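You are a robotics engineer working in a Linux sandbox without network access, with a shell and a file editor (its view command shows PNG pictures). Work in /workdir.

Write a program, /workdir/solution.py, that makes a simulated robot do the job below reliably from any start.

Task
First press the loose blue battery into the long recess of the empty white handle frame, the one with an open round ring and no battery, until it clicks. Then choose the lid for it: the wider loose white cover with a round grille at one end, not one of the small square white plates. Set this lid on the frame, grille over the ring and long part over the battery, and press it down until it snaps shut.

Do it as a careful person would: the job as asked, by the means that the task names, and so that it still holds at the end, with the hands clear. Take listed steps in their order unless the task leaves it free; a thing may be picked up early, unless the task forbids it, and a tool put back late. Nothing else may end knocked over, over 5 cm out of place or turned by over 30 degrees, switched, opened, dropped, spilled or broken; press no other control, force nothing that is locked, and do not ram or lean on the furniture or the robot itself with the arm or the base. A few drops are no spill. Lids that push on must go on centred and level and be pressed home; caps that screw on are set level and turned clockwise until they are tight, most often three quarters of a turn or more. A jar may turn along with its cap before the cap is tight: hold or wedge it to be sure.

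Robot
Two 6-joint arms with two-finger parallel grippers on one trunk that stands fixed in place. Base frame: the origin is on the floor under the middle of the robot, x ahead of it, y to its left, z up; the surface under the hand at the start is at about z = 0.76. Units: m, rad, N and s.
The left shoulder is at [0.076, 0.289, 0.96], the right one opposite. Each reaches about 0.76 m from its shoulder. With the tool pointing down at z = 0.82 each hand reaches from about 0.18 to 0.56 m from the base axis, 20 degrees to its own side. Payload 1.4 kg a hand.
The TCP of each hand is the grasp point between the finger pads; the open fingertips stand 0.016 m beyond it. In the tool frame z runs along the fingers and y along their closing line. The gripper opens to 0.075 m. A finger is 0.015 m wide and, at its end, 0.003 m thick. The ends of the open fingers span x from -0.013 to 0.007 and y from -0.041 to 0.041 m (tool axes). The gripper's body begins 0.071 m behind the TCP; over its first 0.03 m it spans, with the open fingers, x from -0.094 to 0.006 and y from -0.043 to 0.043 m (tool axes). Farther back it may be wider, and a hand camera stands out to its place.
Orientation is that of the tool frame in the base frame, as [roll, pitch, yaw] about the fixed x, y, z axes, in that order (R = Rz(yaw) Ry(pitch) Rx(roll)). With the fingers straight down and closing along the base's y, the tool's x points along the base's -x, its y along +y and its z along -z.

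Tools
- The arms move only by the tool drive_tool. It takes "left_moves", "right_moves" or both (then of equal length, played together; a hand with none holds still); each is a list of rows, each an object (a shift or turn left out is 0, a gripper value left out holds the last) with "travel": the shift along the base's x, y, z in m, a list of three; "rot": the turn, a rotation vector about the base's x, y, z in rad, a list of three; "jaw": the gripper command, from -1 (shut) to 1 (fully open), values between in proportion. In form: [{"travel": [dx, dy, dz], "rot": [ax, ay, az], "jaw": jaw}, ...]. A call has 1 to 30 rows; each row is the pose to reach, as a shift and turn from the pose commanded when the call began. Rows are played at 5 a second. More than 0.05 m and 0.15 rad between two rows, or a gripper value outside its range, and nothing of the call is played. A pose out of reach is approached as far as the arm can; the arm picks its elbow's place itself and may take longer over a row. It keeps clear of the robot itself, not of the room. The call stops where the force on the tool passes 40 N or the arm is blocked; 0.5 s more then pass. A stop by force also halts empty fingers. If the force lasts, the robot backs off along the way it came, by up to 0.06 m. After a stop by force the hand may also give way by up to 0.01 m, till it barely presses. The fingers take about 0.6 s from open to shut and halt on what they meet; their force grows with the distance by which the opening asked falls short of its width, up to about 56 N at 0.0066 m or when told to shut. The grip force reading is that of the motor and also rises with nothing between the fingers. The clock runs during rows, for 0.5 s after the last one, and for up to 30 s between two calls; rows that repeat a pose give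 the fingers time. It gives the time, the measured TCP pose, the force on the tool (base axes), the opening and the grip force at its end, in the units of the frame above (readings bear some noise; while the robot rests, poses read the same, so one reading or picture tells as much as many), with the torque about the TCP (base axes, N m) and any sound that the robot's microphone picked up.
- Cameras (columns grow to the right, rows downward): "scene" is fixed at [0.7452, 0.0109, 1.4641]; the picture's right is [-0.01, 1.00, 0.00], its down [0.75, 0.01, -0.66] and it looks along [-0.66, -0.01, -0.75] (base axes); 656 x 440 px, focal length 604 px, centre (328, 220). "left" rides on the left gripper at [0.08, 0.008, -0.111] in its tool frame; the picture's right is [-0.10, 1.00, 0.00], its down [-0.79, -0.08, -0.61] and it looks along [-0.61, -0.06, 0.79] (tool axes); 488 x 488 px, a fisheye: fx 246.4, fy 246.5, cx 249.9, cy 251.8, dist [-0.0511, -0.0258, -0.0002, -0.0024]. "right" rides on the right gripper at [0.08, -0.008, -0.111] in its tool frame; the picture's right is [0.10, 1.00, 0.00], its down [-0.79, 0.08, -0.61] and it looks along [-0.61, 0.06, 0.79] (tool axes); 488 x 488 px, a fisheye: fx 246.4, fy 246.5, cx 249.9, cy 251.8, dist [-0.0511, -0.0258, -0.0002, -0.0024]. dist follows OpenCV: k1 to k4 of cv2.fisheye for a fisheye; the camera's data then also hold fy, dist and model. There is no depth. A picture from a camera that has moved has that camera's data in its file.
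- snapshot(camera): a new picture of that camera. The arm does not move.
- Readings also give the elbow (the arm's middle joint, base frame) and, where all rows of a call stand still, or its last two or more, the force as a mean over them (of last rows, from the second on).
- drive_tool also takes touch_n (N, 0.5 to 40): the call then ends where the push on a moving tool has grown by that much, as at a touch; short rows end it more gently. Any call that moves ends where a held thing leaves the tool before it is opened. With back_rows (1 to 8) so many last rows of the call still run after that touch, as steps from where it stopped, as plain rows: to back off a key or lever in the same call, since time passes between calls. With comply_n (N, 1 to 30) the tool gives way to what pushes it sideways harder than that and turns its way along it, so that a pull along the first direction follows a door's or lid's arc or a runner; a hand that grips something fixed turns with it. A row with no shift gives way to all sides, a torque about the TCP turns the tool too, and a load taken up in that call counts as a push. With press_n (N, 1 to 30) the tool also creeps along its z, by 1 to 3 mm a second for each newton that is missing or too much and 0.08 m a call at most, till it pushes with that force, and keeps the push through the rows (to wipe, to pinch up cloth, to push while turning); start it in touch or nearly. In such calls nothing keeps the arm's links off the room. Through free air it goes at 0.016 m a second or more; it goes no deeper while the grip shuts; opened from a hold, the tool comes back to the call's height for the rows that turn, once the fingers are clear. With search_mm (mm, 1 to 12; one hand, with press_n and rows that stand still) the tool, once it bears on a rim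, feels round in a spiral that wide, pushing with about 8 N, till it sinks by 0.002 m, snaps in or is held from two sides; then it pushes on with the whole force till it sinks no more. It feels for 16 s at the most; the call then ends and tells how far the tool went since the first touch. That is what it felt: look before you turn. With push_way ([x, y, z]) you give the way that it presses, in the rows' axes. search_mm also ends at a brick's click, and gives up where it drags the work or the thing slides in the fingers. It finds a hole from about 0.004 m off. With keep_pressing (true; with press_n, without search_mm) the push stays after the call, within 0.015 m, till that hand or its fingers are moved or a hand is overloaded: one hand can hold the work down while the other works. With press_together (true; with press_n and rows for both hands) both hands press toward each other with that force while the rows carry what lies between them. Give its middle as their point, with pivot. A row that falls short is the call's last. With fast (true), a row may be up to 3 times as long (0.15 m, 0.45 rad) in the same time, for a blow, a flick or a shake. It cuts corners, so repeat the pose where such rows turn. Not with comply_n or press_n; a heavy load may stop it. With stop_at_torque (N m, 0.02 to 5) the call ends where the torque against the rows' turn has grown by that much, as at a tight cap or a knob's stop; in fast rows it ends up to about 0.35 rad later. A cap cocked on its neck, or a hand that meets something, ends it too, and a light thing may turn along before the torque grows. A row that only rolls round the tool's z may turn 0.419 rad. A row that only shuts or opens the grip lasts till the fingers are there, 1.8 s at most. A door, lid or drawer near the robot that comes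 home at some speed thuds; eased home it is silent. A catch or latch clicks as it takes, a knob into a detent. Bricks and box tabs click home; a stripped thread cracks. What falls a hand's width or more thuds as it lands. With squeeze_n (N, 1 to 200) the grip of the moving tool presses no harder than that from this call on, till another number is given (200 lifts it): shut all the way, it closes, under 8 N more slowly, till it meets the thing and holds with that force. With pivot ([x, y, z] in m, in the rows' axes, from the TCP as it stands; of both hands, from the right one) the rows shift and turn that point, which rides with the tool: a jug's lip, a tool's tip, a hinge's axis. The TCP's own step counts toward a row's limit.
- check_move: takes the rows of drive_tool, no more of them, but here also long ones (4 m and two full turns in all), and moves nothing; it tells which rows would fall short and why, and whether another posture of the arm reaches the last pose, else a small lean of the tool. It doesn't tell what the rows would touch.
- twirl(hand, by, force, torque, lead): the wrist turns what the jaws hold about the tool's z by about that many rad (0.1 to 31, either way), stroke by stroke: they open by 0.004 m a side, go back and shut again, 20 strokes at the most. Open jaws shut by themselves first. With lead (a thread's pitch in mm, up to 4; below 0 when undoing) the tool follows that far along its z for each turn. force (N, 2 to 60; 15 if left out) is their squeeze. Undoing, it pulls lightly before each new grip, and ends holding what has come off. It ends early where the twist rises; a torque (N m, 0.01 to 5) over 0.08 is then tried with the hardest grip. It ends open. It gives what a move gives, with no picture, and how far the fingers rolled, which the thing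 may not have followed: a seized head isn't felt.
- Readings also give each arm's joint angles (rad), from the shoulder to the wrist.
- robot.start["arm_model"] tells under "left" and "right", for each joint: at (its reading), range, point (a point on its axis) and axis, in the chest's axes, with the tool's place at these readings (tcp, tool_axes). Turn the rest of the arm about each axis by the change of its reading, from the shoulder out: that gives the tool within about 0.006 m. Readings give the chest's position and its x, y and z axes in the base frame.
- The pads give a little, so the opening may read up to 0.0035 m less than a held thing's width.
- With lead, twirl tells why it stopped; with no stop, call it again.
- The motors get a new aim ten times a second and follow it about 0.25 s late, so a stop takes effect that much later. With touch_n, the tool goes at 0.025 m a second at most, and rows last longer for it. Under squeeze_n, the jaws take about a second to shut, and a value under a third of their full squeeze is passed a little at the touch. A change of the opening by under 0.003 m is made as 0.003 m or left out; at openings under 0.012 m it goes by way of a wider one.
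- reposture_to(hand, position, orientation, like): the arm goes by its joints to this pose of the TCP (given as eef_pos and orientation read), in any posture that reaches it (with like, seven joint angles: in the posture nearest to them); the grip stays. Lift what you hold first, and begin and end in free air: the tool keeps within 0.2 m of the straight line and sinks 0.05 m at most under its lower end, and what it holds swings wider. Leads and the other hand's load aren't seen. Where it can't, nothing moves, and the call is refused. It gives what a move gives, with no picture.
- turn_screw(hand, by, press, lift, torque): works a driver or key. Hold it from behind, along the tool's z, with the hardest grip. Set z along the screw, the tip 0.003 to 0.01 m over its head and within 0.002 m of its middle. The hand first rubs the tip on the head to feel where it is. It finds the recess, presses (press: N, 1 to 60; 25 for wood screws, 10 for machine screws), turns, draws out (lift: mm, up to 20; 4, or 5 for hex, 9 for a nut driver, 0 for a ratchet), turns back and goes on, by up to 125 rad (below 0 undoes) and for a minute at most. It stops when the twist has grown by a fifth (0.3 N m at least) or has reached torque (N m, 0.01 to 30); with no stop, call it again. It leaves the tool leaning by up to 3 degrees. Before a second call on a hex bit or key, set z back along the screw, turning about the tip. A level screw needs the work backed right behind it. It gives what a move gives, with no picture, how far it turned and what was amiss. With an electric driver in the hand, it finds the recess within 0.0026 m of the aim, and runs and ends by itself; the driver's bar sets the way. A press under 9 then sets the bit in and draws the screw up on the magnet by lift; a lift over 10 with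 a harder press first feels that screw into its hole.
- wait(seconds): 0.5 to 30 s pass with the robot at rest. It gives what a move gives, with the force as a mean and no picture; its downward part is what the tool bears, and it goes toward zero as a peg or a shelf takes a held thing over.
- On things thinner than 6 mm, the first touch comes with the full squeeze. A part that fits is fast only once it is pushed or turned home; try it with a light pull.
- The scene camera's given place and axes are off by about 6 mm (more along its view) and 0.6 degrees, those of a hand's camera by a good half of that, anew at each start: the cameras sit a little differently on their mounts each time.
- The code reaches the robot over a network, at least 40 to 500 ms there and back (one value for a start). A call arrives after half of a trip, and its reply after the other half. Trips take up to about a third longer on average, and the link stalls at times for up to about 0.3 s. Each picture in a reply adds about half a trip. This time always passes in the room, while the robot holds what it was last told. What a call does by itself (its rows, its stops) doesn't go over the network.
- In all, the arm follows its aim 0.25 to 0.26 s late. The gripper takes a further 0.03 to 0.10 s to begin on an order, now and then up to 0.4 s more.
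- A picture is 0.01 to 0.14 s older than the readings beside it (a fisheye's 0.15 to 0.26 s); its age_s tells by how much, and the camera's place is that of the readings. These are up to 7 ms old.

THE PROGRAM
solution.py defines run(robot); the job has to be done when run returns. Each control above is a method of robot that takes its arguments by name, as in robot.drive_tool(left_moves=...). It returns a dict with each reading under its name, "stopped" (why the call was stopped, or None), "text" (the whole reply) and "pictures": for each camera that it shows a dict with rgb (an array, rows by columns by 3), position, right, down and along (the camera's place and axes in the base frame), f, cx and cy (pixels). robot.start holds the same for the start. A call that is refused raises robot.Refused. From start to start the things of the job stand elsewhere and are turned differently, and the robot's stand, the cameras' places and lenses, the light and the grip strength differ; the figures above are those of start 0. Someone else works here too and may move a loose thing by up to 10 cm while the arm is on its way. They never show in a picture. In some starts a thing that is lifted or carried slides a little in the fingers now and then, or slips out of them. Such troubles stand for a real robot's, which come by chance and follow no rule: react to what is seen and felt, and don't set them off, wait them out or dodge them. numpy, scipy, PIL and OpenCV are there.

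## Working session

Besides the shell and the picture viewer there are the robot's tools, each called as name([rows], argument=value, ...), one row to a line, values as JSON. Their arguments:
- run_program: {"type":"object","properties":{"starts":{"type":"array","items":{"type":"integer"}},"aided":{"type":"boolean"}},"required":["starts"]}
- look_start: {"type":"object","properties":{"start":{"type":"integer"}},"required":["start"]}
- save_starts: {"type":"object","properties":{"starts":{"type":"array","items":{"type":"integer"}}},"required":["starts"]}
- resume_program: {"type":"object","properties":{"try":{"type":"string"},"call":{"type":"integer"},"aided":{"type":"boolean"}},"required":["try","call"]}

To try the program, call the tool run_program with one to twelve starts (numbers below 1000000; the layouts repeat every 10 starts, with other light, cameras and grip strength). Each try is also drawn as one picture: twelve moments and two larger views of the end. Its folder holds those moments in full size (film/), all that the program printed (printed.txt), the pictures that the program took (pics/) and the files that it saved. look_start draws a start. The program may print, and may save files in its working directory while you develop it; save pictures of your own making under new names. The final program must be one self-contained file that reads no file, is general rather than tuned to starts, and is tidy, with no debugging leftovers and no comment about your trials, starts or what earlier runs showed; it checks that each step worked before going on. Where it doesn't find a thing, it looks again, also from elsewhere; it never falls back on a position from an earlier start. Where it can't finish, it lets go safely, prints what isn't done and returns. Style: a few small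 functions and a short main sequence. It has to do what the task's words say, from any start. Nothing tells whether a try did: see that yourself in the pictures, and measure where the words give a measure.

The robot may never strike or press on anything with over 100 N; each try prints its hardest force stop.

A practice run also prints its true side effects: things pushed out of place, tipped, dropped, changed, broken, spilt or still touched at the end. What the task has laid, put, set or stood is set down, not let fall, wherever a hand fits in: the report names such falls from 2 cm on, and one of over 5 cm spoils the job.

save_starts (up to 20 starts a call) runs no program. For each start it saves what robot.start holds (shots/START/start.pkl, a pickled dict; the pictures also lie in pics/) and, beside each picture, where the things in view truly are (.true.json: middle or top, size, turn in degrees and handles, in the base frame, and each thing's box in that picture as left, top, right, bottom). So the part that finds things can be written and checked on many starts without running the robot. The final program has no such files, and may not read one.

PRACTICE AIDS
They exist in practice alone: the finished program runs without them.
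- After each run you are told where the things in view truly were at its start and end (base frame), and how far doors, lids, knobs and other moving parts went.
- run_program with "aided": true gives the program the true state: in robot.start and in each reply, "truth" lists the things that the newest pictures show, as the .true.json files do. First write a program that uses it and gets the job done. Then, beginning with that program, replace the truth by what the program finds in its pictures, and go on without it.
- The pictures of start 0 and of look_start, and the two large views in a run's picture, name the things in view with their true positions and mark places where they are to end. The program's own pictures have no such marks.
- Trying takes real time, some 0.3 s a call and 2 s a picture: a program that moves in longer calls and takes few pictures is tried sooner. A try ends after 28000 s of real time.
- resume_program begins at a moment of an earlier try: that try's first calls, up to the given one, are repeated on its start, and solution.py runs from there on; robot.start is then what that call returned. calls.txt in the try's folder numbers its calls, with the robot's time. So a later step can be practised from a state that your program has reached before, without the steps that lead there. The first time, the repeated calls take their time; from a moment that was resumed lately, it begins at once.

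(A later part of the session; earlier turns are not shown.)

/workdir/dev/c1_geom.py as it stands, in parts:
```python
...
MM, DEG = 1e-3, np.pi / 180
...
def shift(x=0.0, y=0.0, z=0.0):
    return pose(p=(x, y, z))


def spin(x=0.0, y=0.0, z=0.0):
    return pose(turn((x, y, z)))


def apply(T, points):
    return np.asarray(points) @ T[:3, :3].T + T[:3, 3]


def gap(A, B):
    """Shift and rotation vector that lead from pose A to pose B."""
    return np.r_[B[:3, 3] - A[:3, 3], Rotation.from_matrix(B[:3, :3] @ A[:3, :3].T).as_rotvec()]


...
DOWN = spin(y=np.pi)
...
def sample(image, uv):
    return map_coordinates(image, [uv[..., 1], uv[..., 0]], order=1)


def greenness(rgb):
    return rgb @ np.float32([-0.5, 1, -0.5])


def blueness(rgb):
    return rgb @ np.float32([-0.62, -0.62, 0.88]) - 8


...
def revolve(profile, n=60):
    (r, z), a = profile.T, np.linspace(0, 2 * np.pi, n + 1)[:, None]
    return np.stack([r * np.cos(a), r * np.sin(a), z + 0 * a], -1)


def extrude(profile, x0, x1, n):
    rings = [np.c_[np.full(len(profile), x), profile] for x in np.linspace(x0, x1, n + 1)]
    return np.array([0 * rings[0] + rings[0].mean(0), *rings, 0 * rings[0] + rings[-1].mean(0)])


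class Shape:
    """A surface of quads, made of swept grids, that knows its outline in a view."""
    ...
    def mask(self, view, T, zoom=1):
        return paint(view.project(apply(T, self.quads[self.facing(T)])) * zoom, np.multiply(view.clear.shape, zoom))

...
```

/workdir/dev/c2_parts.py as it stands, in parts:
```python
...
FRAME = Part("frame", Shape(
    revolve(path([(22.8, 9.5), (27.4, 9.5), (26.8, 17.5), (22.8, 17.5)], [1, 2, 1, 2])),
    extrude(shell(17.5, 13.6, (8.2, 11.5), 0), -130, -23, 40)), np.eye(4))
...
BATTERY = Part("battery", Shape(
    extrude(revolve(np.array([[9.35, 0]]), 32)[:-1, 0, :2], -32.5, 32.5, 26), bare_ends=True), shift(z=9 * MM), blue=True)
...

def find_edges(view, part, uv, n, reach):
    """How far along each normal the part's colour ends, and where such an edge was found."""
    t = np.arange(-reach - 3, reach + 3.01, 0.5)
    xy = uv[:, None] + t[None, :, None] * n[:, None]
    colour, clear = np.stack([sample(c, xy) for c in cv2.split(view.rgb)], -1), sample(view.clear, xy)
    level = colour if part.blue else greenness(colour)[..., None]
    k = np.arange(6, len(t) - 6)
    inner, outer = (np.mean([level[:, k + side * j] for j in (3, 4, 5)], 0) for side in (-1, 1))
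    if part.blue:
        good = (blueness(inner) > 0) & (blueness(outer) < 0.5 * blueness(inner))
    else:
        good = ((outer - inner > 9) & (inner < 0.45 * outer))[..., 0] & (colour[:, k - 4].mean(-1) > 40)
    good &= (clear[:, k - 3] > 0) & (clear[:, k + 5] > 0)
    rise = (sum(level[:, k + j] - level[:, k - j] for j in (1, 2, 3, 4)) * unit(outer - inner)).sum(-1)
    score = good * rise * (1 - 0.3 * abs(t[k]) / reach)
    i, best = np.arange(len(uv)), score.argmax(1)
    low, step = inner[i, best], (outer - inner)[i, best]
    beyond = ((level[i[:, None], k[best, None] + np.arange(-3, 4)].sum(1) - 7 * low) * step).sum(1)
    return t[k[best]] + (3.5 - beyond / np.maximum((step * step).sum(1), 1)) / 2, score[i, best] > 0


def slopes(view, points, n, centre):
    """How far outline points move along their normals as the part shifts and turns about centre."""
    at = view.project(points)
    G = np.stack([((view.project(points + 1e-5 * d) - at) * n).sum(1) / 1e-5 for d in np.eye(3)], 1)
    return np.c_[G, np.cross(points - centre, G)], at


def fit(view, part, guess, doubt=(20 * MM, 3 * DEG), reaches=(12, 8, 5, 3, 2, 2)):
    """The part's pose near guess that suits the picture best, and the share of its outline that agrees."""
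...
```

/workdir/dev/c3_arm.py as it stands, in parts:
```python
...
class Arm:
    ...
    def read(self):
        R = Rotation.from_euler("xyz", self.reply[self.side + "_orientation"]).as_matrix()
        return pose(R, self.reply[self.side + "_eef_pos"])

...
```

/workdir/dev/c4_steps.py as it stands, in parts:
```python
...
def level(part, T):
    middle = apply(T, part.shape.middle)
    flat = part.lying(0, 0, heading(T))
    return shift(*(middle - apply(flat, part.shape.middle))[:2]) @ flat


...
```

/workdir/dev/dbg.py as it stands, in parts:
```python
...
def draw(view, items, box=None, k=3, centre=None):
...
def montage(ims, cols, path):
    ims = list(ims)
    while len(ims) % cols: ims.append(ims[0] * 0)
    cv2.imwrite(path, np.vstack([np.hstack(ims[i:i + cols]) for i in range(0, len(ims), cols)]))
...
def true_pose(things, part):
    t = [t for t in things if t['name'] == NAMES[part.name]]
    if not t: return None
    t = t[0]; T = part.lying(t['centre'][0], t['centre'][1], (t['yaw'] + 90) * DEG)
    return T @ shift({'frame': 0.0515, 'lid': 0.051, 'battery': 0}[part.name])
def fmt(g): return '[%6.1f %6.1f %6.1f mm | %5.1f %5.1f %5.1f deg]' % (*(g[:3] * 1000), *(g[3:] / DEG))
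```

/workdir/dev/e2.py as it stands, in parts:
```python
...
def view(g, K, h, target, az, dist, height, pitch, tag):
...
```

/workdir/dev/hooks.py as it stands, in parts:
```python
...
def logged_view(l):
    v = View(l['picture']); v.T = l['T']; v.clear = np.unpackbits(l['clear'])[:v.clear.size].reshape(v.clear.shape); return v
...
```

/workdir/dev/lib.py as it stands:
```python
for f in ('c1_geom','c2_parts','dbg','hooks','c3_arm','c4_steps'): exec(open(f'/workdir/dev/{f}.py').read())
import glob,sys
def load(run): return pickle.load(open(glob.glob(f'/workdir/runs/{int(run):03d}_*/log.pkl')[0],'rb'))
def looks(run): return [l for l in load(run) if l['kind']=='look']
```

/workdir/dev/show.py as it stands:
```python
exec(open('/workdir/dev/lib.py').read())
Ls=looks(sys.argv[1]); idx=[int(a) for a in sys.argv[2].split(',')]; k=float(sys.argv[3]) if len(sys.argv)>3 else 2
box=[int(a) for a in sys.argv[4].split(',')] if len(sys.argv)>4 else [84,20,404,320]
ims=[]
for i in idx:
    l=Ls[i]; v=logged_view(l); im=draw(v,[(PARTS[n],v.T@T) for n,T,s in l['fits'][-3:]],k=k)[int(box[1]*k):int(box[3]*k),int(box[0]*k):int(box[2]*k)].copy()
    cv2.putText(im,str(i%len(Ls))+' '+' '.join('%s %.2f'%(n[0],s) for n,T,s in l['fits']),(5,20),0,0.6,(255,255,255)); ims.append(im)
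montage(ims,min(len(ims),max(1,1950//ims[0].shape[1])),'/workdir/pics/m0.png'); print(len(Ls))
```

```bash
cd /workdir; cut -c1-175 runs/008_start4/printed.txt | sed "s/, ('rear.*//" | head -75; python3 dev/show.py 8 2,3,5,6,9,12,16,25 1.7 110,20,390,330
```

```text
True [ 0.08139766  0.00922415 -0.1116126 ]
  t   3.5 r n9 p[ 270.4 -360.   949. ] off[   0.4   -0.0   -1.0 mm |  -0.2   0.4  -0.5 deg] F[1.3, 0.8, 0.5] w0.0751  
   sight frame 0.96 [  -0.0    0.3    3.1 mm |   1.7   0.2  -0.0 deg] moved[  10.9    0.5    0.0 mm |   0.0   0.0   1.2 deg]
  t   5.9 l n8 p[343.9 167.  845.3] off[   1.6   -2.5    3.3 mm |  -0.4  -0.6   0.1 deg] F[-0.9, 0.0, 2.4] w0.0751  
   sight battery 0.99 [   0.0    0.0   -8.7 mm |   0.0  -0.1   0.0 deg] moved[  13.0    3.1    0.0 mm |   0.0   0.0   0.4 deg]
  t   7.7 l n4 p[343.6 167.1 853.3] off[   1.2   -2.4    2.6 mm |  -0.4  -0.5   0.1 deg] F[-0.9, 0.3, 2.0] w0.0400  
  t  11.1 l n14 p[334.1 171.6 795.3] off[   2.6   -2.2    4.8 mm |  -0.5  -0.5   0.0 deg] F[2.0, 0.8, 1.0] w0.0400  
   sight battery 0.93 [   0.0    0.0    0.1 mm |  -0.0  -0.3  -0.0 deg] moved[  -2.1   -1.2    0.0 mm |   0.0   0.0   0.2 deg]
  t  13.8 l n10 p[333.3 172.  781.1] off[   4.1   -0.8    4.6 mm |  -0.7  -0.7  -0.1 deg] F[0.7, 0.1, 1.2] w0.0400  
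  t  15.6 l n4 p[333.3 172.1 781.1] off[   4.0   -1.3    5.5 mm |  -0.8  -0.5  -0.2 deg] F[0.5, 0.5, 2.3] w0.0170  
  t  17.5 l n6 p[327.4 175.  811.6] off[  -1.9    1.6   -4.0 mm |  -0.2   0.7  -0.1 deg] F[1.1, 1.6, -3.1] w0.0166  
   inhand 1.01 [  -0.1   -0.2   20.4 mm |  -0.0  -4.0   0.1 deg]
   TRUTH [('hand', [0.255, 0.049, 0.771], 83.0, 0), ('batt', [0.329, 0.173, 0.791], 89.0, 7)
  t  19.5 l n6 p[300.5  44.4 830.1] off[   2.9    1.7    3.3 mm |  -0.3  -0.6  -0.2 deg] F[-3.1, 3.1, -0.5] w0.0166  
   inhand 0.93 [  -0.1   -0.4   20.9 mm |  -0.0  -5.4   0.1 deg]
   sight frame 0.89 [  -0.0   -0.1    2.3 mm |  -0.7   0.2   0.0 deg] moved[  -8.9    1.1    0.0 mm |   0.0   0.0  -0.0 deg]
  t  22.4 l n10 p[289.2  45.6 813.9] off[   2.7   -0.4    6.0 mm |  -0.8  -0.6   0.0 deg] F[0.2, -0.3, 1.6] w0.0163  
   inhand 0.98 [  -0.5   -0.2   21.1 mm |   0.0  -4.5  -0.1 deg]
   frame 0.96 [   0.1    0.6    0.0 mm |  -0.2   0.6  -0.2 deg]
   rel [  -0.1    1.5   22.3 mm |   0.5   0.0   0.5 deg]
   TRUTH [('hand', [0.255, 0.049, 0.771], 83.0, 0), ('batt', [0.289, 0.046, 0.795], 83.0, 6)
  t  25.5 l n11 p[289.7  42.9 813.9] off[   4.1   -3.0    5.8 mm |  -1.2  -0.3  -0.5 deg] F[1.0, 0.4, 0.9] w0.0163  
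   inhand 0.93 [  -1.1   -0.2   21.9 mm |   0.0  -5.6  -0.5 deg]
   frame 0.91 [  -0.1   -0.4   -0.3 mm |  -0.2   0.2   0.0 deg]
   rel [   1.8   -0.7   21.1 mm |  -0.0  -1.3   0.0 deg]
   TRUTH [('hand', [0.255, 0.049, 0.771], 83.0, 0), ('batt', [0.291, 0.044, 0.794], 82.0, 6)
  t  28.5 l n11 p[288.   44.4 816. ] off[   2.5   -1.5    7.0 mm |  -1.0  -0.0   0.2 deg] F[0.5, 0.3, 1.6] w0.0163  
   inhand 0.98 [  -1.4   -0.3   22.5 mm |   0.0  -6.0  -0.5 deg]
   frame 0.96 [  -0.4    0.4    0.2 mm |  -0.1   0.3  -0.1 deg]
   rel [  -0.0    0.1   22.3 mm |   0.1  -0.4   0.4 deg]
   TRUTH [('hand', [0.255, 0.049, 0.771], 83.0, 0), ('batt', [0.289, 0.045, 0.795], 83.0, 6)
  t  31.5 l n11 p[286.9  44.3 814.6] off[   1.4   -1.6    5.0 mm |  -0.6  -0.3  -0.1 deg] F[-0.4, 1.0, 0.4] w0.0166  
   inhand 0.99 [  -0.3   -0.3   20.9 mm |   0.0  -4.6  -0.0 deg]
   frame 0.92 [  -0.1   -0.1    0.3 mm |  -0.3   0.2  -0.1 deg]
   rel [  -2.5    0.4   22.2 mm |   0.6   1.3  -0.4 deg]
   TRUTH [('hand', [0.255, 0.049, 0.771], 83.0, 0), ('batt', [0.287, 0.046, 0.794], 82.0, 7)
  t  33.5 l n6 p[287.1  43.9 810.8] off[   3.2   -2.4    6.7 mm |  -1.0  -0.3  -0.1 deg] F[-0.2, 1.2, 2.0] w0.0166  
   inhand 0.98 [   0.3   -0.3   20.0 mm |   0.0  -3.9  -0.1 deg]
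   frame 0.94 [  -0.2    0.0   -0.2 mm |  -0.1   0.0  -0.0 deg]
   rel [  -2.5    0.1   19.7 mm |   0.8   2.0  -0.3 deg]
   TRUTH [('hand', [0.255, 0.049, 0.771], 83.0, 0), ('batt', [0.288, 0.045, 0.79], 82.0, 7)
  t  35.4 l n6 p[287.6  43.6 807.7] off[   3.5   -2.6    7.4 mm |  -1.1  -0.4  -0.0 deg] F[0.3, 0.0, 2.0] w0.0166  
   inhand 0.95 [   0.3   -0.3   20.0 mm |  -0.0  -4.0   0.1 deg]
   frame 0.91 [  -0.0   -0.1   -0.2 mm |  -0.2   0.1   0.1 deg]
   rel [  -2.1   -0.3   16.7 mm |   0.8   1.7  -0.6 deg]
   TRUTH [('hand', [0.255, 0.049, 0.771], 83.0, 0), ('batt', [0.288, 0.045, 0.787], 82.0, 7)
  t  37.4 l n6 p[287.8  42.9 805.1] off[   3.8   -3.1    8.4 mm |  -1.1  -0.4  -0.0 deg] F[1.2, -0.3, 0.6] w0.0166  
   inhand 0.95 [   0.6   -0.2   19.8 mm |   0.0  -3.9  -0.0 deg]
   frame 0.92 [  -0.2   -0.2   -0.1 mm |  -0.1  -0.1   0.0 deg]
   rel [  -1.8   -0.6   13.9 mm |   0.9   1.9  -0.5 deg]
   TRUTH [('hand', [0.255, 0.049, 0.771], 83.0, 0), ('batt', [0.288, 0.045, 0.784], 82.0, 7)
  t  39.5 l n6 p[288.4  42.7 803. ] off[   4.2   -3.4   10.3 mm |  -1.1  -0.4  -0.0 deg] F[-1.2, 0.8, 2.8] w0.0166  
   inhand 0.97 [   0.4   -0.2   19.6 mm |   0.0  -4.3  -0.3 deg]
   frame 0.93 [   0.2   -0.2   -0.4 mm |  -0.1  -0.1  -0.0 deg]
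   rel [  -1.4   -0.6   12.3 mm |   1.0   1.5  -0.1 deg]
   TRUTH [('hand', [0.255, 0.049, 0.771], 83.0, 0), ('batt', [0.288, 0.045, 0.782], 82.0, 7)
  t  41.5 l n6 p[288.5  42.8 803. ] off[   4.4   -3.5   14.0 mm |  -1.1  -0.4  -0.0 deg] F[-0.1, 0.1, 5.0] w0.0166  
   inhand 0.95 [   0.4   -0.2   19.4 mm |   0.0  -4.4  -0.3 deg]
   frame 0.92 [   0.3   -0.1   -0.3 mm |   0.0  -0.1  -0.0 deg]
   rel [  -1.4   -0.5   12.3 mm |   1.0   1.6  -0.1 deg]
   TRUTH [('hand', [0.255, 0.049, 0.771], 83.0, 0), ('batt', [0.288, 0.045, 0.782], 82.0, 7)
  t  43.4 l n6 p[288.3  42.5 802.7] off[   4.4   -3.9   17.6 mm |  -1.2  -0.4  -0.0 deg] F[0.5, -0.1, 6.3] w0.0166  
   inhand 0.98 [   0.6   -0.3   19.3 mm |  -0.0  -4.3   0.2 deg]
   frame 0.93 [   0.0   -0.5   -0.5 mm |  -0.1  -0.2   0.0 deg]
   rel [  -1.6   -0.7   12.2 mm |   1.0   1.9  -0.6 deg]
   TRUTH [('hand', [0.255, 0.049, 0.771], 83.0, 0), ('batt', [0.288, 0.045, 0.782], 82.0, 7)
  t  45.4 l n6 p[288.2  42.8 801.8] off[   4.2   -4.0   20.5 mm |  -1.2  -0.4  -0.0 deg] F[-0.4, 1.6, 7.5] w0.0166  
   inhand 0.93 [   0.2   -0.3   19.1 mm |   0.0  -5.1  -0.1 deg]
   frame 0.93 [  -0.3   -0.2   -0.5 mm |  -0.0  -0.1   0.1 deg]
   rel [  -1.0   -0.7   11.6 mm |   1.0   1.2  -0.4 deg]
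   TRUTH [('hand', [0.254, 0.049, 0.77], 83.0, 0), ('batt', [0.288, 0.044, 0.781], 82.0, 7)
  t  47.4 l n6 p[288.2  42.4 800.4] off[   3.8   -4.4   22.8 mm |  -1.3  -0.4  -0.0 deg] F[1.1, 0.5, 8.2] w0.0166  
   inhand 0.92 [   0.3   -0.1   19.6 mm |   0.0  -1.3  -0.2 deg]
   frame 0.90 [  -0.7   -0.3   -0.3 mm |  -0.1  -0.3   0.0 deg]
   rel [  -0.8   -0.7    9.4 mm |   1.1   5.4  -0.3 deg]
27
```

View /workdir/pics/m0.png

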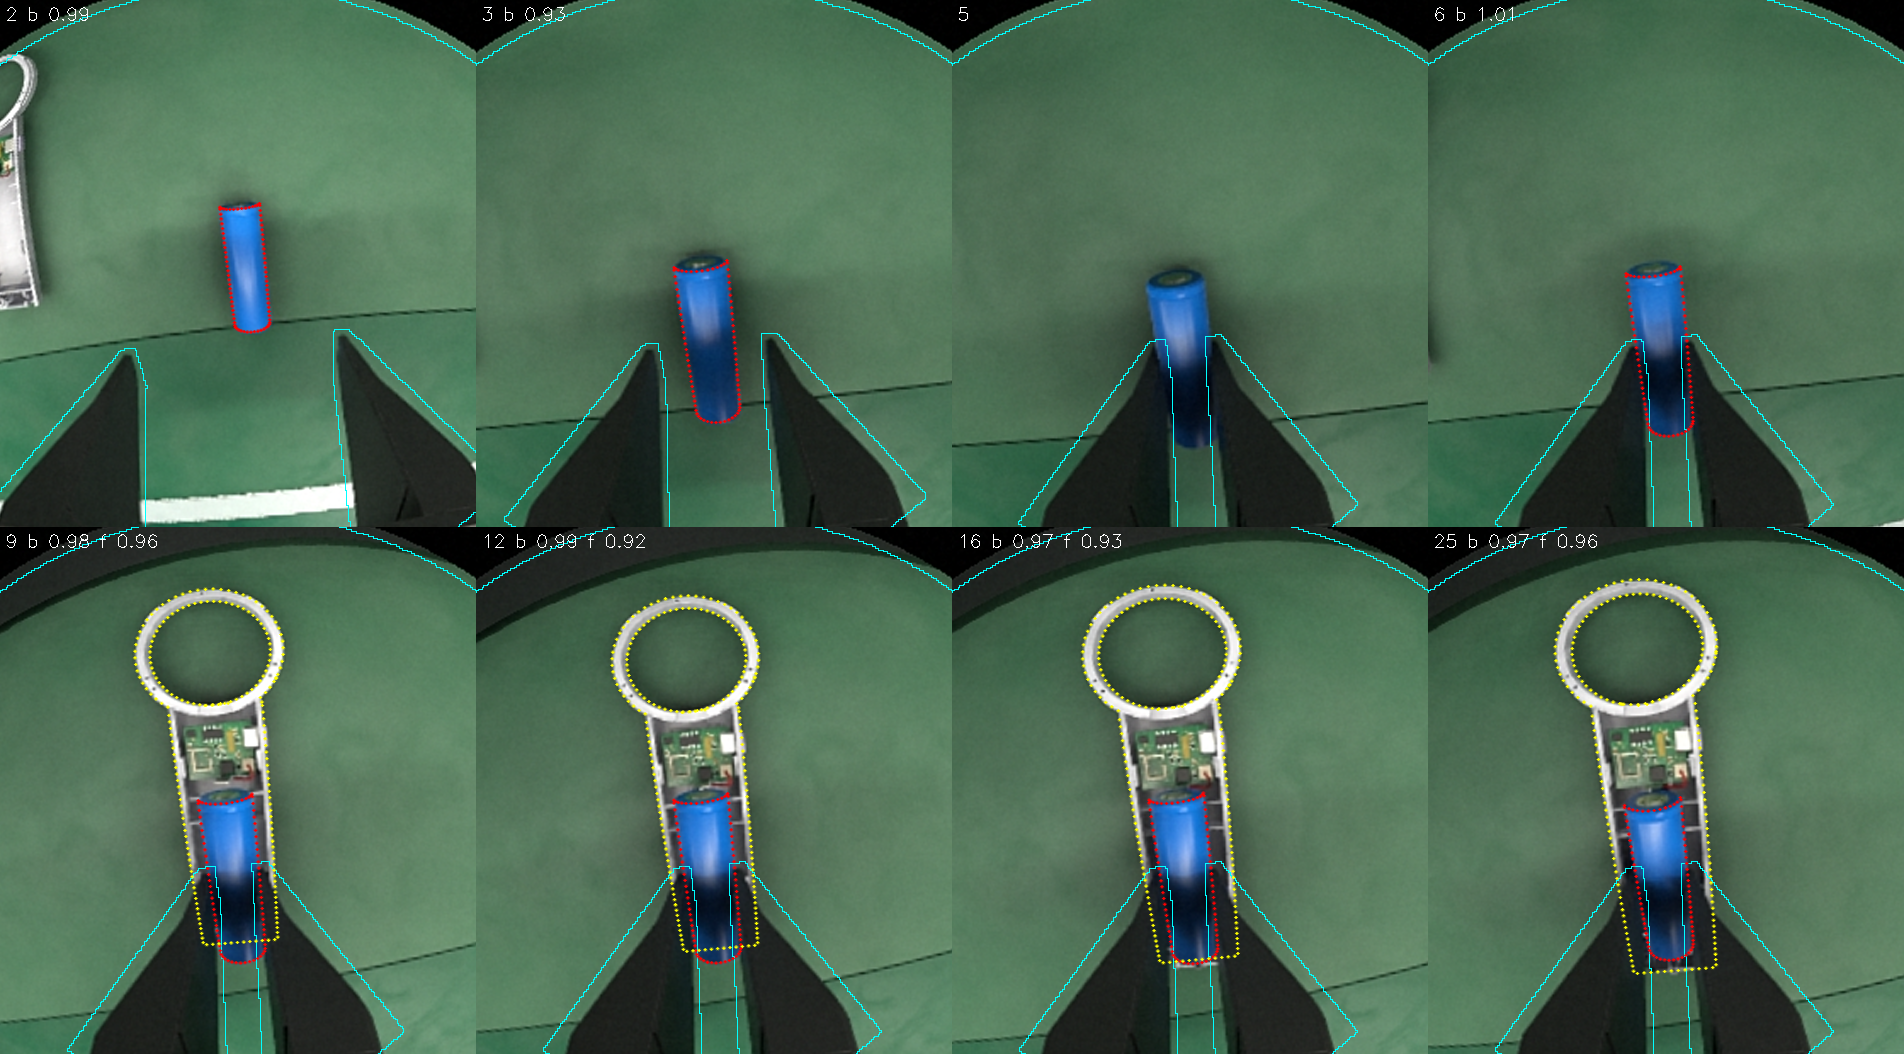

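```bash
cd /workdir; cat > dev/t11.py <<'E'
exec(open('/workdir/dev/lib.py').read())
ims=[]
for run,idx in ((7,(4,5,6,7)),(8,(3,4,5,6))):
  Ls=looks(run)
  for i in idx:
    l=Ls[i]; v=logged_view(l); H=v.T@inv(l['mount'])
    B,sh=max((fit(v,BATTERY,H@DOWN@shift(d*MM,0,-z*MM),(10*MM,8*DEG),(12,8,5,3,2,2)) for d in (-6,0,6) for z in (12,22)),key=lambda a:a[1])
    print(run,i,'%.2f'%sh,fmt(gap(DOWN,inv(H)@B)), l['opening'], l['read'][:3,3])
    ims.append(draw(v,[(BATTERY,B)],(440,600),4,(245,235)))
montage(ims,4,'/workdir/pics/m0.png')
E
python3 dev/t11.py; head -20 runs/008_start4/calls.txt | cut -c1-200
```

```text
7 4 0.92 [   4.2    0.3   24.2 mm |   1.6  -6.2  -0.3 deg] 0.04 [0.3421 0.165  0.787 ]
7 5 0.96 [   3.0   -1.0   13.4 mm |   0.2  -6.2   0.0 deg] 0.04 [0.3394 0.1662 0.7767]
7 6 1.00 [   2.8   -0.4   12.3 mm |  -0.0  -6.2   0.2 deg] 0.017 [0.3392 0.1663 0.7759]
7 7 1.01 [   2.6   -0.3   12.6 mm |  -0.2  -6.6  -0.1 deg] 0.017 [0.3349 0.1676 0.8066]
8 3 0.97 [   2.2   -0.0   23.4 mm |   6.6   0.1  -0.2 deg] 0.04 [0.3371 0.165  0.7914]
8 4 0.90 [  -0.1   -0.4   12.9 mm |  -0.0  -1.8  -0.5 deg] 0.04 [0.3361 0.1654 0.7773]
8 5 0.97 [  -0.0   -0.3   12.6 mm |  -0.2  -1.7  -0.7 deg] 0.017 [0.3361 0.1655 0.7773]
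8 6 1.02 [  -0.5   -0.3   21.1 mm |   0.7  -4.6   0.1 deg] 0.0166 [0.3302 0.1684 0.8078]
1 0.1 s snapshot
2 3.5 s drive_tool
3 3.6 s snapshot
4 5.9 s drive_tool
5 6.0 s snapshot
6 7.7 s drive_tool
7 11.1 s drive_tool
8 11.2 s snapshot
9 13.8 s drive_tool
10 13.9 s snapshot
11 15.6 s drive_tool
12 15.7 s snapshot
13 17.5 s drive_tool
14 17.6 s snapshot
15 19.5 s drive_tool
16 19.6 s snapshot
17 19.8 s snapshot
18 22.4 s drive_tool
19 22.5 s snapshot
20 25.5 s drive_tool
```

View /workdir/pics/m0.png

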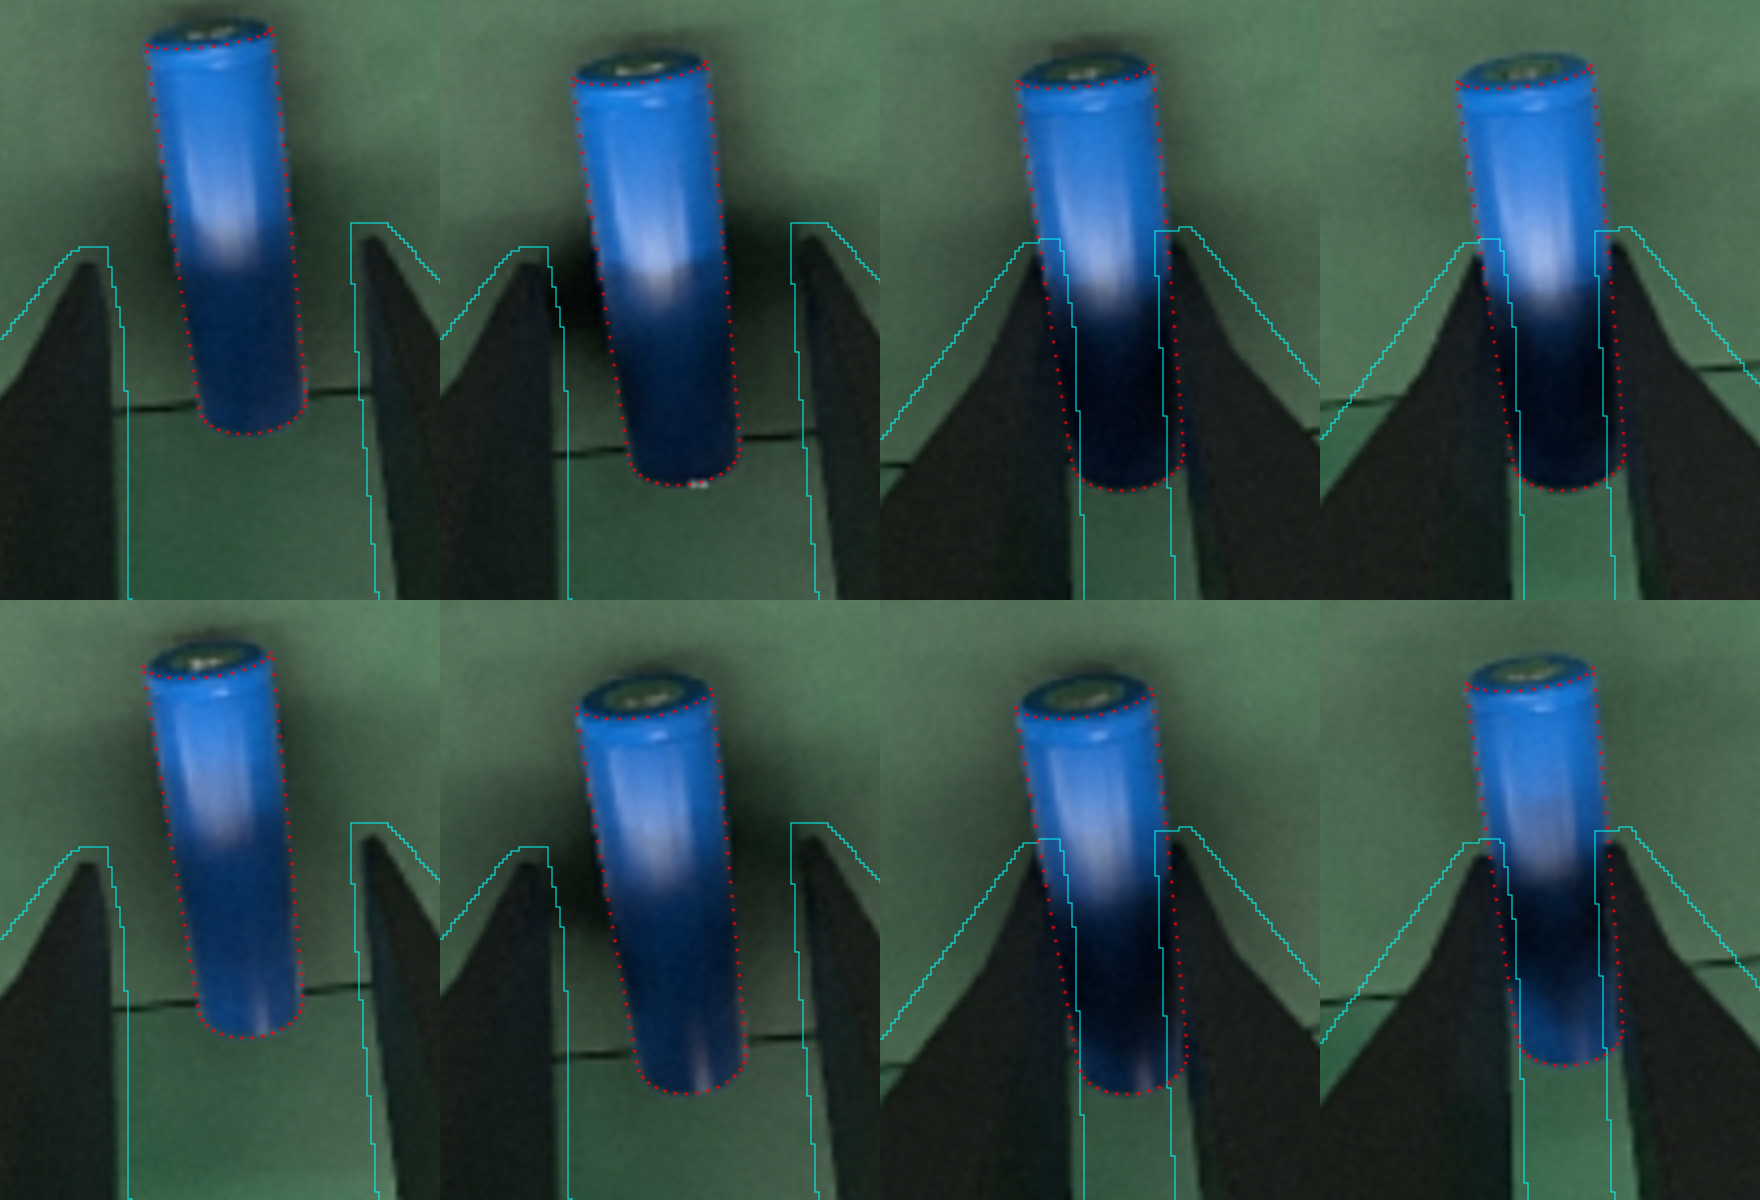

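```bash
cd /workdir; cat > dev/t12.py <<'E'
exec(open('/workdir/dev/lib.py').read())
src=open('/workdir/dev/c2_parts.py').read()
a=src.index('def find_edges'); b=src.index('def slopes')
for gam,W in ((1,'[1,1,1]'),(2.2,'[1,1,1]'),(1,'[0,0,1]'),(1,'chroma')):
  code=src[a:b].replace("colour, clear = np.stack([sample(c, xy) for c in cv2.split(view.rgb)], -1), sample(view.clear, xy)","colour, clear = np.stack([sample(c, xy) for c in cv2.split(view.rgb)], -1), sample(view.clear, xy); lin=np.stack([sample(255*(c/255)**%f, xy) for c in cv2.split(view.rgb)], -1); lin=%s"%(gam,'lin*np.array(%s)'%W if W!='chroma' else 'lin-0.8*lin.mean(-1,keepdims=True)'))
  code=code.replace("    low, step = inner[i, best]","    level=lin; inner, outer = (np.mean([level[:, k + side * j] for j in (3, 4, 5)], 0) for side in (-1, 1))\n    low, step = inner[i, best]")
  exec(code); print('gamma',gam,W)
  for run,idx,z in ((7,range(5,16),12),(8,range(6,17),21)):
    Ls=looks(run); out=[]
    for i in idx:
        l=Ls[i]; v=logged_view(l); H=v.T@inv(l['mount'])
        B,sh=max((fit(v,BATTERY,H@DOWN@shift(d*MM,0,-z*MM)@spin(y=5*DEG),(10*MM,8*DEG),(12,8,5,3,2,2)) for d in (-3,0)),key=lambda a:a[1])
        g=gap(DOWN,inv(H)@B); out.append([g[0]*1000,g[2]*1000,g[4]/DEG,np.sqrt(np.mean(fit.last['r']**2))])
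    out=np.array(out); print(run,'z',out[:,1].round(1),'x sd %.2f z sd %.2f pitch sd %.2f rms %.2f'%(*out[:,:3].std(0),out[:,3].mean()))
E
python3 dev/t12.py
```

```text
gamma 1 [1,1,1]
7 z [12.9 12.1 12.1 12.7 12.8 10.8 10.8 11.2 10.7 10.7 10.7] x sd 0.36 z sd 0.88 pitch sd 1.04 rms 0.41
8 z [21.2 20.5 20.5 20.5 11.9 22.  19.9 19.4 19.7 19.5 19.3] x sd 1.67 z sd 2.52 pitch sd 2.00 rms 0.45
gamma 2.2 [1,1,1]
7 z [11.4 13.3 13.2 12.2 12.5 12.3 12.7 12.5 12.5 12.4 12.4] x sd 0.56 z sd 0.47 pitch sd 0.65 rms 0.43
8 z [22.5 18.1 18.3 21.4 11.8 22.1 21.1 21.2 21.5 22.3 21.9] x sd 2.04 z sd 3.02 pitch sd 2.39 rms 0.56
gamma 1 [0,0,1]
7 z [12.4 11.2 11.3 11.6 12.  10.5 10.7 10.9 10.6 10.7 10.7] x sd 0.24 z sd 0.60 pitch sd 0.55 rms 1.08
8 z [19.9 16.3 15.9 18.9 19.7 20.2 19.  19.1 19.2 19.6 19.3] x sd 0.81 z sd 1.34 pitch sd 1.25 rms 3.40
gamma 1 chroma
7 z [12.7 12.7 12.6 13.2 13.3 12.3 12.3 12.5 12.1 12.1 12.3] x sd 0.31 z sd 0.38 pitch sd 0.57 rms 0.35
8 z [21.8 21.5 21.5 21.8 16.3 21.8 21.3 21.1 21.2 21.2 20.7] x sd 0.99 z sd 1.49 pitch sd 1.30 rms 0.41
```

```bash
cd /workdir; python3 - <<'E'
s=open('dev/c2_parts.py').read()
a=s.index('    level = colour if part.blue'); b=s.index('    good &= (clear')
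s=s[:a]+'''    level = colour - 0.8 * colour.mean(-1, keepdims=True) if part.blue else greenness(colour)[..., None]
    k = np.arange(6, len(t) - 6)
    (inner, outer), (within, without) = ([np.mean([a[:, k + side * j] for j in (3, 4, 5)], 0) for side in (-1, 1)]
                                         for a in (level, colour))
    if part.blue:
        good = (blueness(within) > 0) & (blueness(without) < 0.5 * blueness(within))
    else:
        good = ((outer - inner > 9) & (inner < 0.45 * outer))[..., 0] & (within.mean(-1) > 40)
'''+s[b:]
open('dev/c2_parts.py','w').write(s)
E
python3 dev/t10.py 9.3 32.5 | cut -c1-140; python3 - <<'E'
exec(open('/workdir/dev/lib.py').read())
l=looks(8)[10]; v=logged_view(l); H=v.T@inv(l['mount']); ims=[]
for re in ((12,),(12,8),(12,8,5,3,2,2),(5,3,2,2)):
    B,sh=fit(v,BATTERY,H@DOWN@shift(0,0,-21*MM)@spin(y=5*DEG),(10*MM,8*DEG),re); print(re,sh,fmt(gap(DOWN,inv(H)@B)))
    im=draw(v,[(BATTERY,B)],k=5)
    for p in fit.last['goal']: cv2.circle(im,tuple(np.round((p+.5)*5-.5).astype(int)),2,(0,255,255),-1)
    ims.append(im[800:1500,1020:1450])
montage(ims,4,'pics/m0.png')
E
```

```text
 2 sh 1.00 rms 0.15 inhand [  10.6    8.4   88.9 mm |  -1.8  -5.2  -1.8 deg] rel [-121.8 -129.1    4.3] pitch -2.4 truth [-116.2 -129.8    9
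 3 sh 0.99 rms 0.21 inhand [   3.8   -1.3   33.8 mm |  -4.1  -5.7  -0.1 deg] rel [-379.5 -235.5  -10.9] pitch -13.2 truth [-116.2 -129.8    
 4 sh 0.99 rms 0.18 inhand [   4.1    0.3   24.8 mm |  -4.8  -8.1  -0.8 deg]
 7 sh 0.99 rms 0.25 inhand [   2.9   -0.3   12.6 mm |   0.7  -7.3  -0.1 deg]
 8 sh 0.94 rms 0.27 inhand [   2.3   -0.2   13.0 mm |   0.4  -8.1  -0.4 deg]
10 sh 0.96 rms 0.24 inhand [   3.0   -0.2   12.3 mm |   0.7  -7.1  -0.2 deg] rel [-83.7  -0.1  28.4] pitch -7.8 truth [-82.8   0.2  28. ]4
11 sh 0.96 rms 0.29 inhand [   2.9   -0.2   12.3 mm |   0.3  -7.1  -0.3 deg] rel [-82.2  -1.5  26.3] pitch -7.9 truth [-81.5  -1.7  26. ]4
12 sh 0.98 rms 0.29 inhand [   3.0   -0.3   12.4 mm |   0.3  -7.0  -0.1 deg] rel [-84.1   1.4  26.4] pitch -7.9 truth [-83.9   1.1  26. ]5
13 sh 0.99 rms 0.24 inhand [   3.0   -0.2   12.3 mm |   0.7  -7.0  -0.1 deg] rel [-83.2  -0.5  27. ] pitch -8.9 truth [-82.6  -0.8  26. ]5
14 sh 1.01 rms 0.26 inhand [   3.1   -0.3   12.3 mm |   0.4  -6.8  -0.1 deg] rel [-83.1  -0.5  27. ] pitch -8.7 truth [-82.6  -0.8  26. ]5
15 sh 0.99 rms 0.28 inhand [   3.1   -0.3   12.3 mm |   0.4  -6.8  -0.1 deg] rel [-83.2  -0.5  26.6] pitch -8.4 truth [-82.6  -0.8  26. ]5
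16 sh 0.96 rms 0.37 inhand [   2.9   -0.3   12.3 mm |   0.3  -5.2  -0.0 deg] rel [-83.6  -0.3  25.8] pitch -6.9 truth [-83.7   0.1  26. ]3
17 sh 1.01 rms 0.18 inhand [   3.4   -0.2   10.7 mm |   0.3  -0.8  -0.0 deg] rel [-83.8  -0.4  24.1] pitch -2.3 truth [-83.7   0.1  23. ]1
18 sh 1.02 rms 0.25 inhand [   3.3   -0.2    9.1 mm |  -0.2   4.9   0.1 deg] rel [-84.6  -0.5  21.4] pitch 3.2 truth [-83.6  -0.4  20. ]7
19 sh 1.00 rms 0.25 inhand [   3.4   -0.2    9.0 mm |  -0.2   5.2   0.1 deg] rel [-84.6  -0.4  21.1] pitch 3.7 truth [-83.6  -0.4  20. ]8
20 sh 0.98 rms 0.46 inhand [   3.3   -0.1    8.9 mm |  -0.4   4.9  -0.2 deg] rel [-84.7  -0.5  21.1] pitch 3.5 truth [-83.6  -0.4  20. ]8
21 sh 1.00 rms 0.30 inhand [   3.4   -0.2    9.0 mm |  -0.3   5.3   0.0 deg] rel [-84.6  -0.5  21.1] pitch 3.9 truth [-84.6  -0.5  20. ]8
22 sh 0.98 rms 0.27 inhand [   3.1   -0.1    9.2 mm |  -0.4   4.9  -0.4 deg] rel [-85.   -0.6  20.5] pitch 3.9 truth [-84.7   0.5  20. ]8
(12,) 0.8303282067654426 [   1.4   -0.8   19.7 mm |   0.2  -2.0   1.7 deg]
(12, 8) 0.9573775707800042 [   0.4   -0.4   20.7 mm |   0.7  -3.6   0.5 deg]
(12, 8, 5, 3, 2, 2) 0.9518577515496555 [  -0.7   -0.3   21.8 mm |   1.0  -6.1  -0.2 deg]
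(5, 3, 2, 2) 0.9418093586513989 [  -0.7   -0.3   21.8 mm |   1.0  -6.0  -0.1 deg]
```

View /workdir/pics/m0.png

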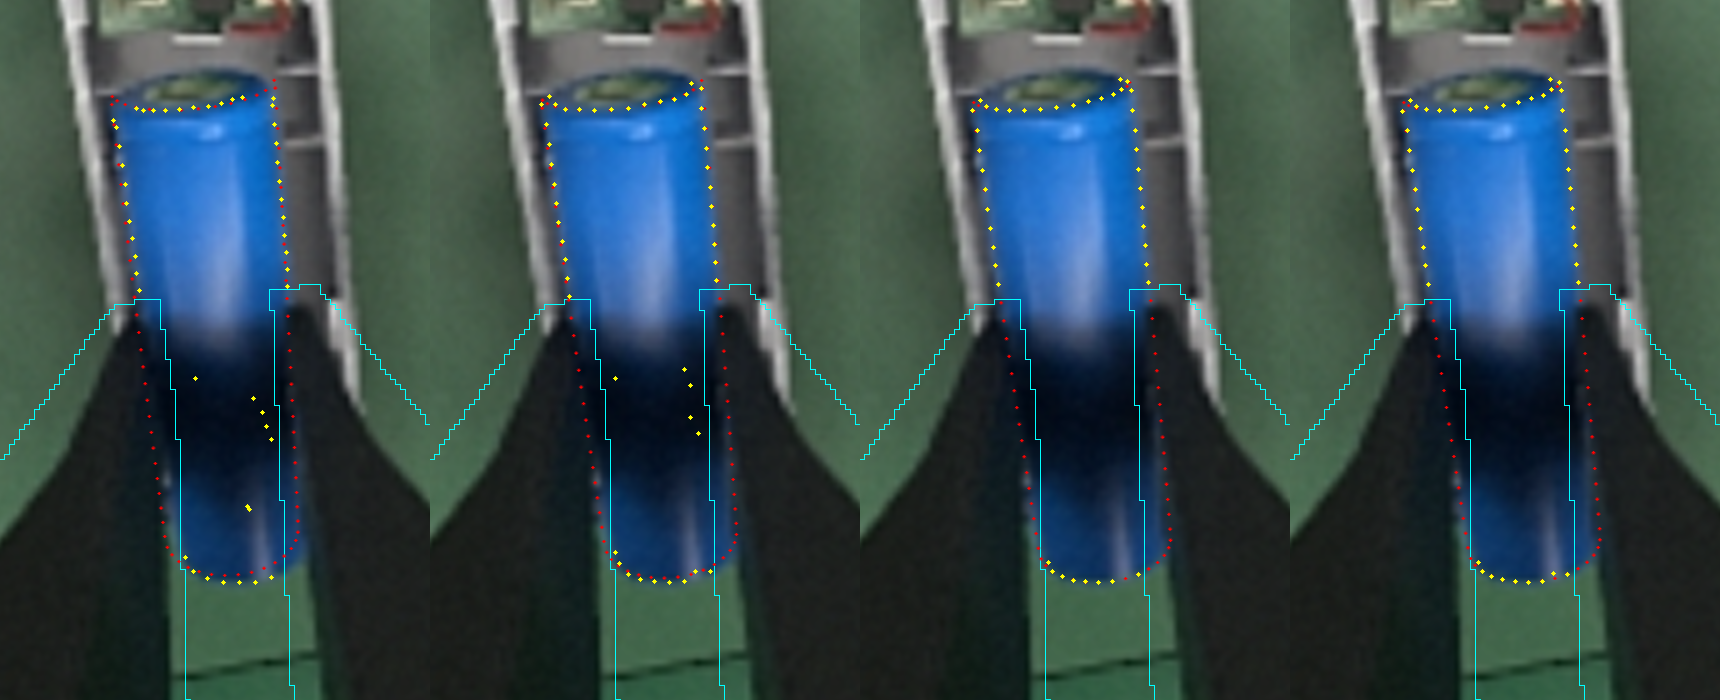

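```bash
cd /workdir; cat > dev/t10.py <<'E'
exec(open('/workdir/dev/lib.py').read())
rad=float(sys.argv[1]); hl=float(sys.argv[2])
BATTERY.shape=Shape(extrude(revolve(np.array([[rad, 0]]), 32)[:-1, 0, :2], -hl, hl, 26), bare_ends=True)
for run in sys.argv[3:]:
  Ls=[]; truth=None
  for l in load(run):
    if l['kind']=='drive': truth=l['reply'].get('truth') or truth
    else: l['truth']=truth; Ls.append(l)
  for i,l in enumerate(Ls):
    v=logged_view(l); fs={n:T for n,T,s in l['fits']}
    if 'battery' not in fs or 'frame' not in fs or i%2: continue
    g=v.T@fs['battery']; B,sh=max((fit(v,BATTERY,g@shift(d*MM),(10*MM,8*DEG),(8,5,3,2,2)) for d in (-5,0,5)),key=lambda a:a[1]); B,sh=fit(v,BATTERY,B,(10*MM,8*DEG),(3,2,2)); rms=np.sqrt(np.mean(fit.last['r']**2))
    G=l['mount']@inv(v.T)@B
    out='%2d sh %.2f rms %.2f inhand %s'%(i,sh,rms,fmt(gap(DOWN,G))[:22]+fmt(gap(DOWN,G))[32:38])
    v2=logged_view(l); v2.clear[cv2.dilate(BATTERY.shape.mask(v,inv(v.T)@B),np.ones((5,5)))>0]=0
    F,s2=fit(v2,FRAME,v.T@fs['frame'],(5*MM,2*DEG),(5,3,2,2))
    rel=inv(F)@B; out+=' rel '+str((rel[:3,3]*1000).round(1))+' pitch %.1f'%(np.arcsin(-rel[2,0])/DEG)
    t={a['name']:a for a in l['truth']}; b=t['battery cell']
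    Ft=true_pose(l['truth'],FRAME); out+=' truth '+str((apply(inv(Ft),b['centre'])*1000).round(1))+str(b['tilt'])+' '+str(b['foot_top_z'])+' p %.1f'%((np.diff(b['foot_top_z'])[0]*1000-18)/65/DEG)
    print(out)
E
python3 dev/t10.py 9.2 33.5 7 8
```

```text
10 sh 0.96 rms 0.30 inhand [   2.9   -0.3   12.2   -4.0 rel [-83.7  -0.   28.5] pitch -4.7 truth [-82.8   0.2  28. ]4 [0.777, 0.8] p 4.4
12 sh 0.95 rms 0.41 inhand [   2.9   -0.3   12.3   -4.0 rel [-84.2   1.4  26.6] pitch -5.0 truth [-83.9   1.1  26. ]5 [0.775, 0.798] p 4.4
14 sh 0.98 rms 0.20 inhand [   3.0   -0.3   12.2   -3.8 rel [-83.2  -0.5  27.1] pitch -5.7 truth [-82.6  -0.8  26. ]5 [0.775, 0.798] p 4.4
16 sh 0.96 rms 0.18 inhand [   2.8   -0.3   12.2   -2.4 rel [-83.7  -0.3  25.9] pitch -4.0 truth [-83.7   0.1  26. ]3 [0.775, 0.797] p 3.5
18 sh 1.02 rms 0.23 inhand [   3.3   -0.2    8.8    7.0 rel [-84.6  -0.5  21.7] pitch 5.3 truth [-83.6  -0.4  20. ]7 [0.767, 0.793] p 7.1
20 sh 0.98 rms 0.49 inhand [   3.4   -0.1    8.6    6.9 rel [-84.5  -0.5  21.5] pitch 5.5 truth [-83.6  -0.4  20. ]8 [0.767, 0.793] p 7.1
22 sh 1.00 rms 0.31 inhand [   3.2   -0.1    8.9    7.1 rel [-84.9  -0.6  20.8] pitch 6.1 truth [-84.7   0.5  20. ]8 [0.766, 0.793] p 7.9
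10 sh 0.97 rms 0.26 inhand [  -0.9   -0.2   21.8   -3.2 rel [-87.9   0.8  33.1] pitch 0.9 truth [-87.8   0.6  34. ]6 [0.783, 0.805] p 3.5
12 sh 0.99 rms 0.42 inhand [  -0.7   -0.3   21.6   -3.2 rel [-84.2  -0.2  33.2] pitch 2.5 truth [-83.6  -0.9  34. ]7 [0.782, 0.806] p 5.3
14 sh 1.00 rms 0.18 inhand [  -0.6   -0.3   21.4   -3.0 rel [-85.1   0.4  26.9] pitch 2.6 truth [-84.7  -0.1  27. ]7 [0.775, 0.799] p 5.3
16 sh 0.95 rms 0.45 inhand [  -0.6   -0.2   21.2   -3.3 rel [-86.    0.6  22.1] pitch 2.6 truth [-84.7  -0.1  22. ]7 [0.77, 0.794] p 5.3
18 sh 0.97 rms 0.43 inhand [  -0.4   -0.2   21.0   -3.1 rel [-85.9   0.5  21.7] pitch 3.3 truth [-84.7  -0.1  22. ]7 [0.77, 0.794] p 5.3
20 sh 1.02 rms 0.27 inhand [  -0.3   -0.2   20.5    0.3 rel [-86.5   0.7  17.5] pitch 8.6 truth [-85.9   0.8  20. ]9 [0.766, 0.794] p 8.8
22 sh 1.02 rms 0.24 inhand [  -0.1   -0.2   20.1    3.2 rel [-87.5   0.4  15.3] pitch 12.0 truth [-86.7   0.3  18. ]12 [0.762, 0.793] p 11.5
24 sh 1.02 rms 0.27 inhand [   0.0   -0.2   19.9    3.5 rel [-87.4   0.4  15.3] pitch 12.2 truth [-86.7   0.3  17. ]12 [0.762, 0.793] p 11.5
26 sh 1.02 rms 0.24 inhand [  -0.0   -0.2   20.0    3.3 rel [-87.4   0.3  15.3] pitch 12.2 truth [-86.7   0.3  17. ]12 [0.762, 0.793] p 11.5
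```

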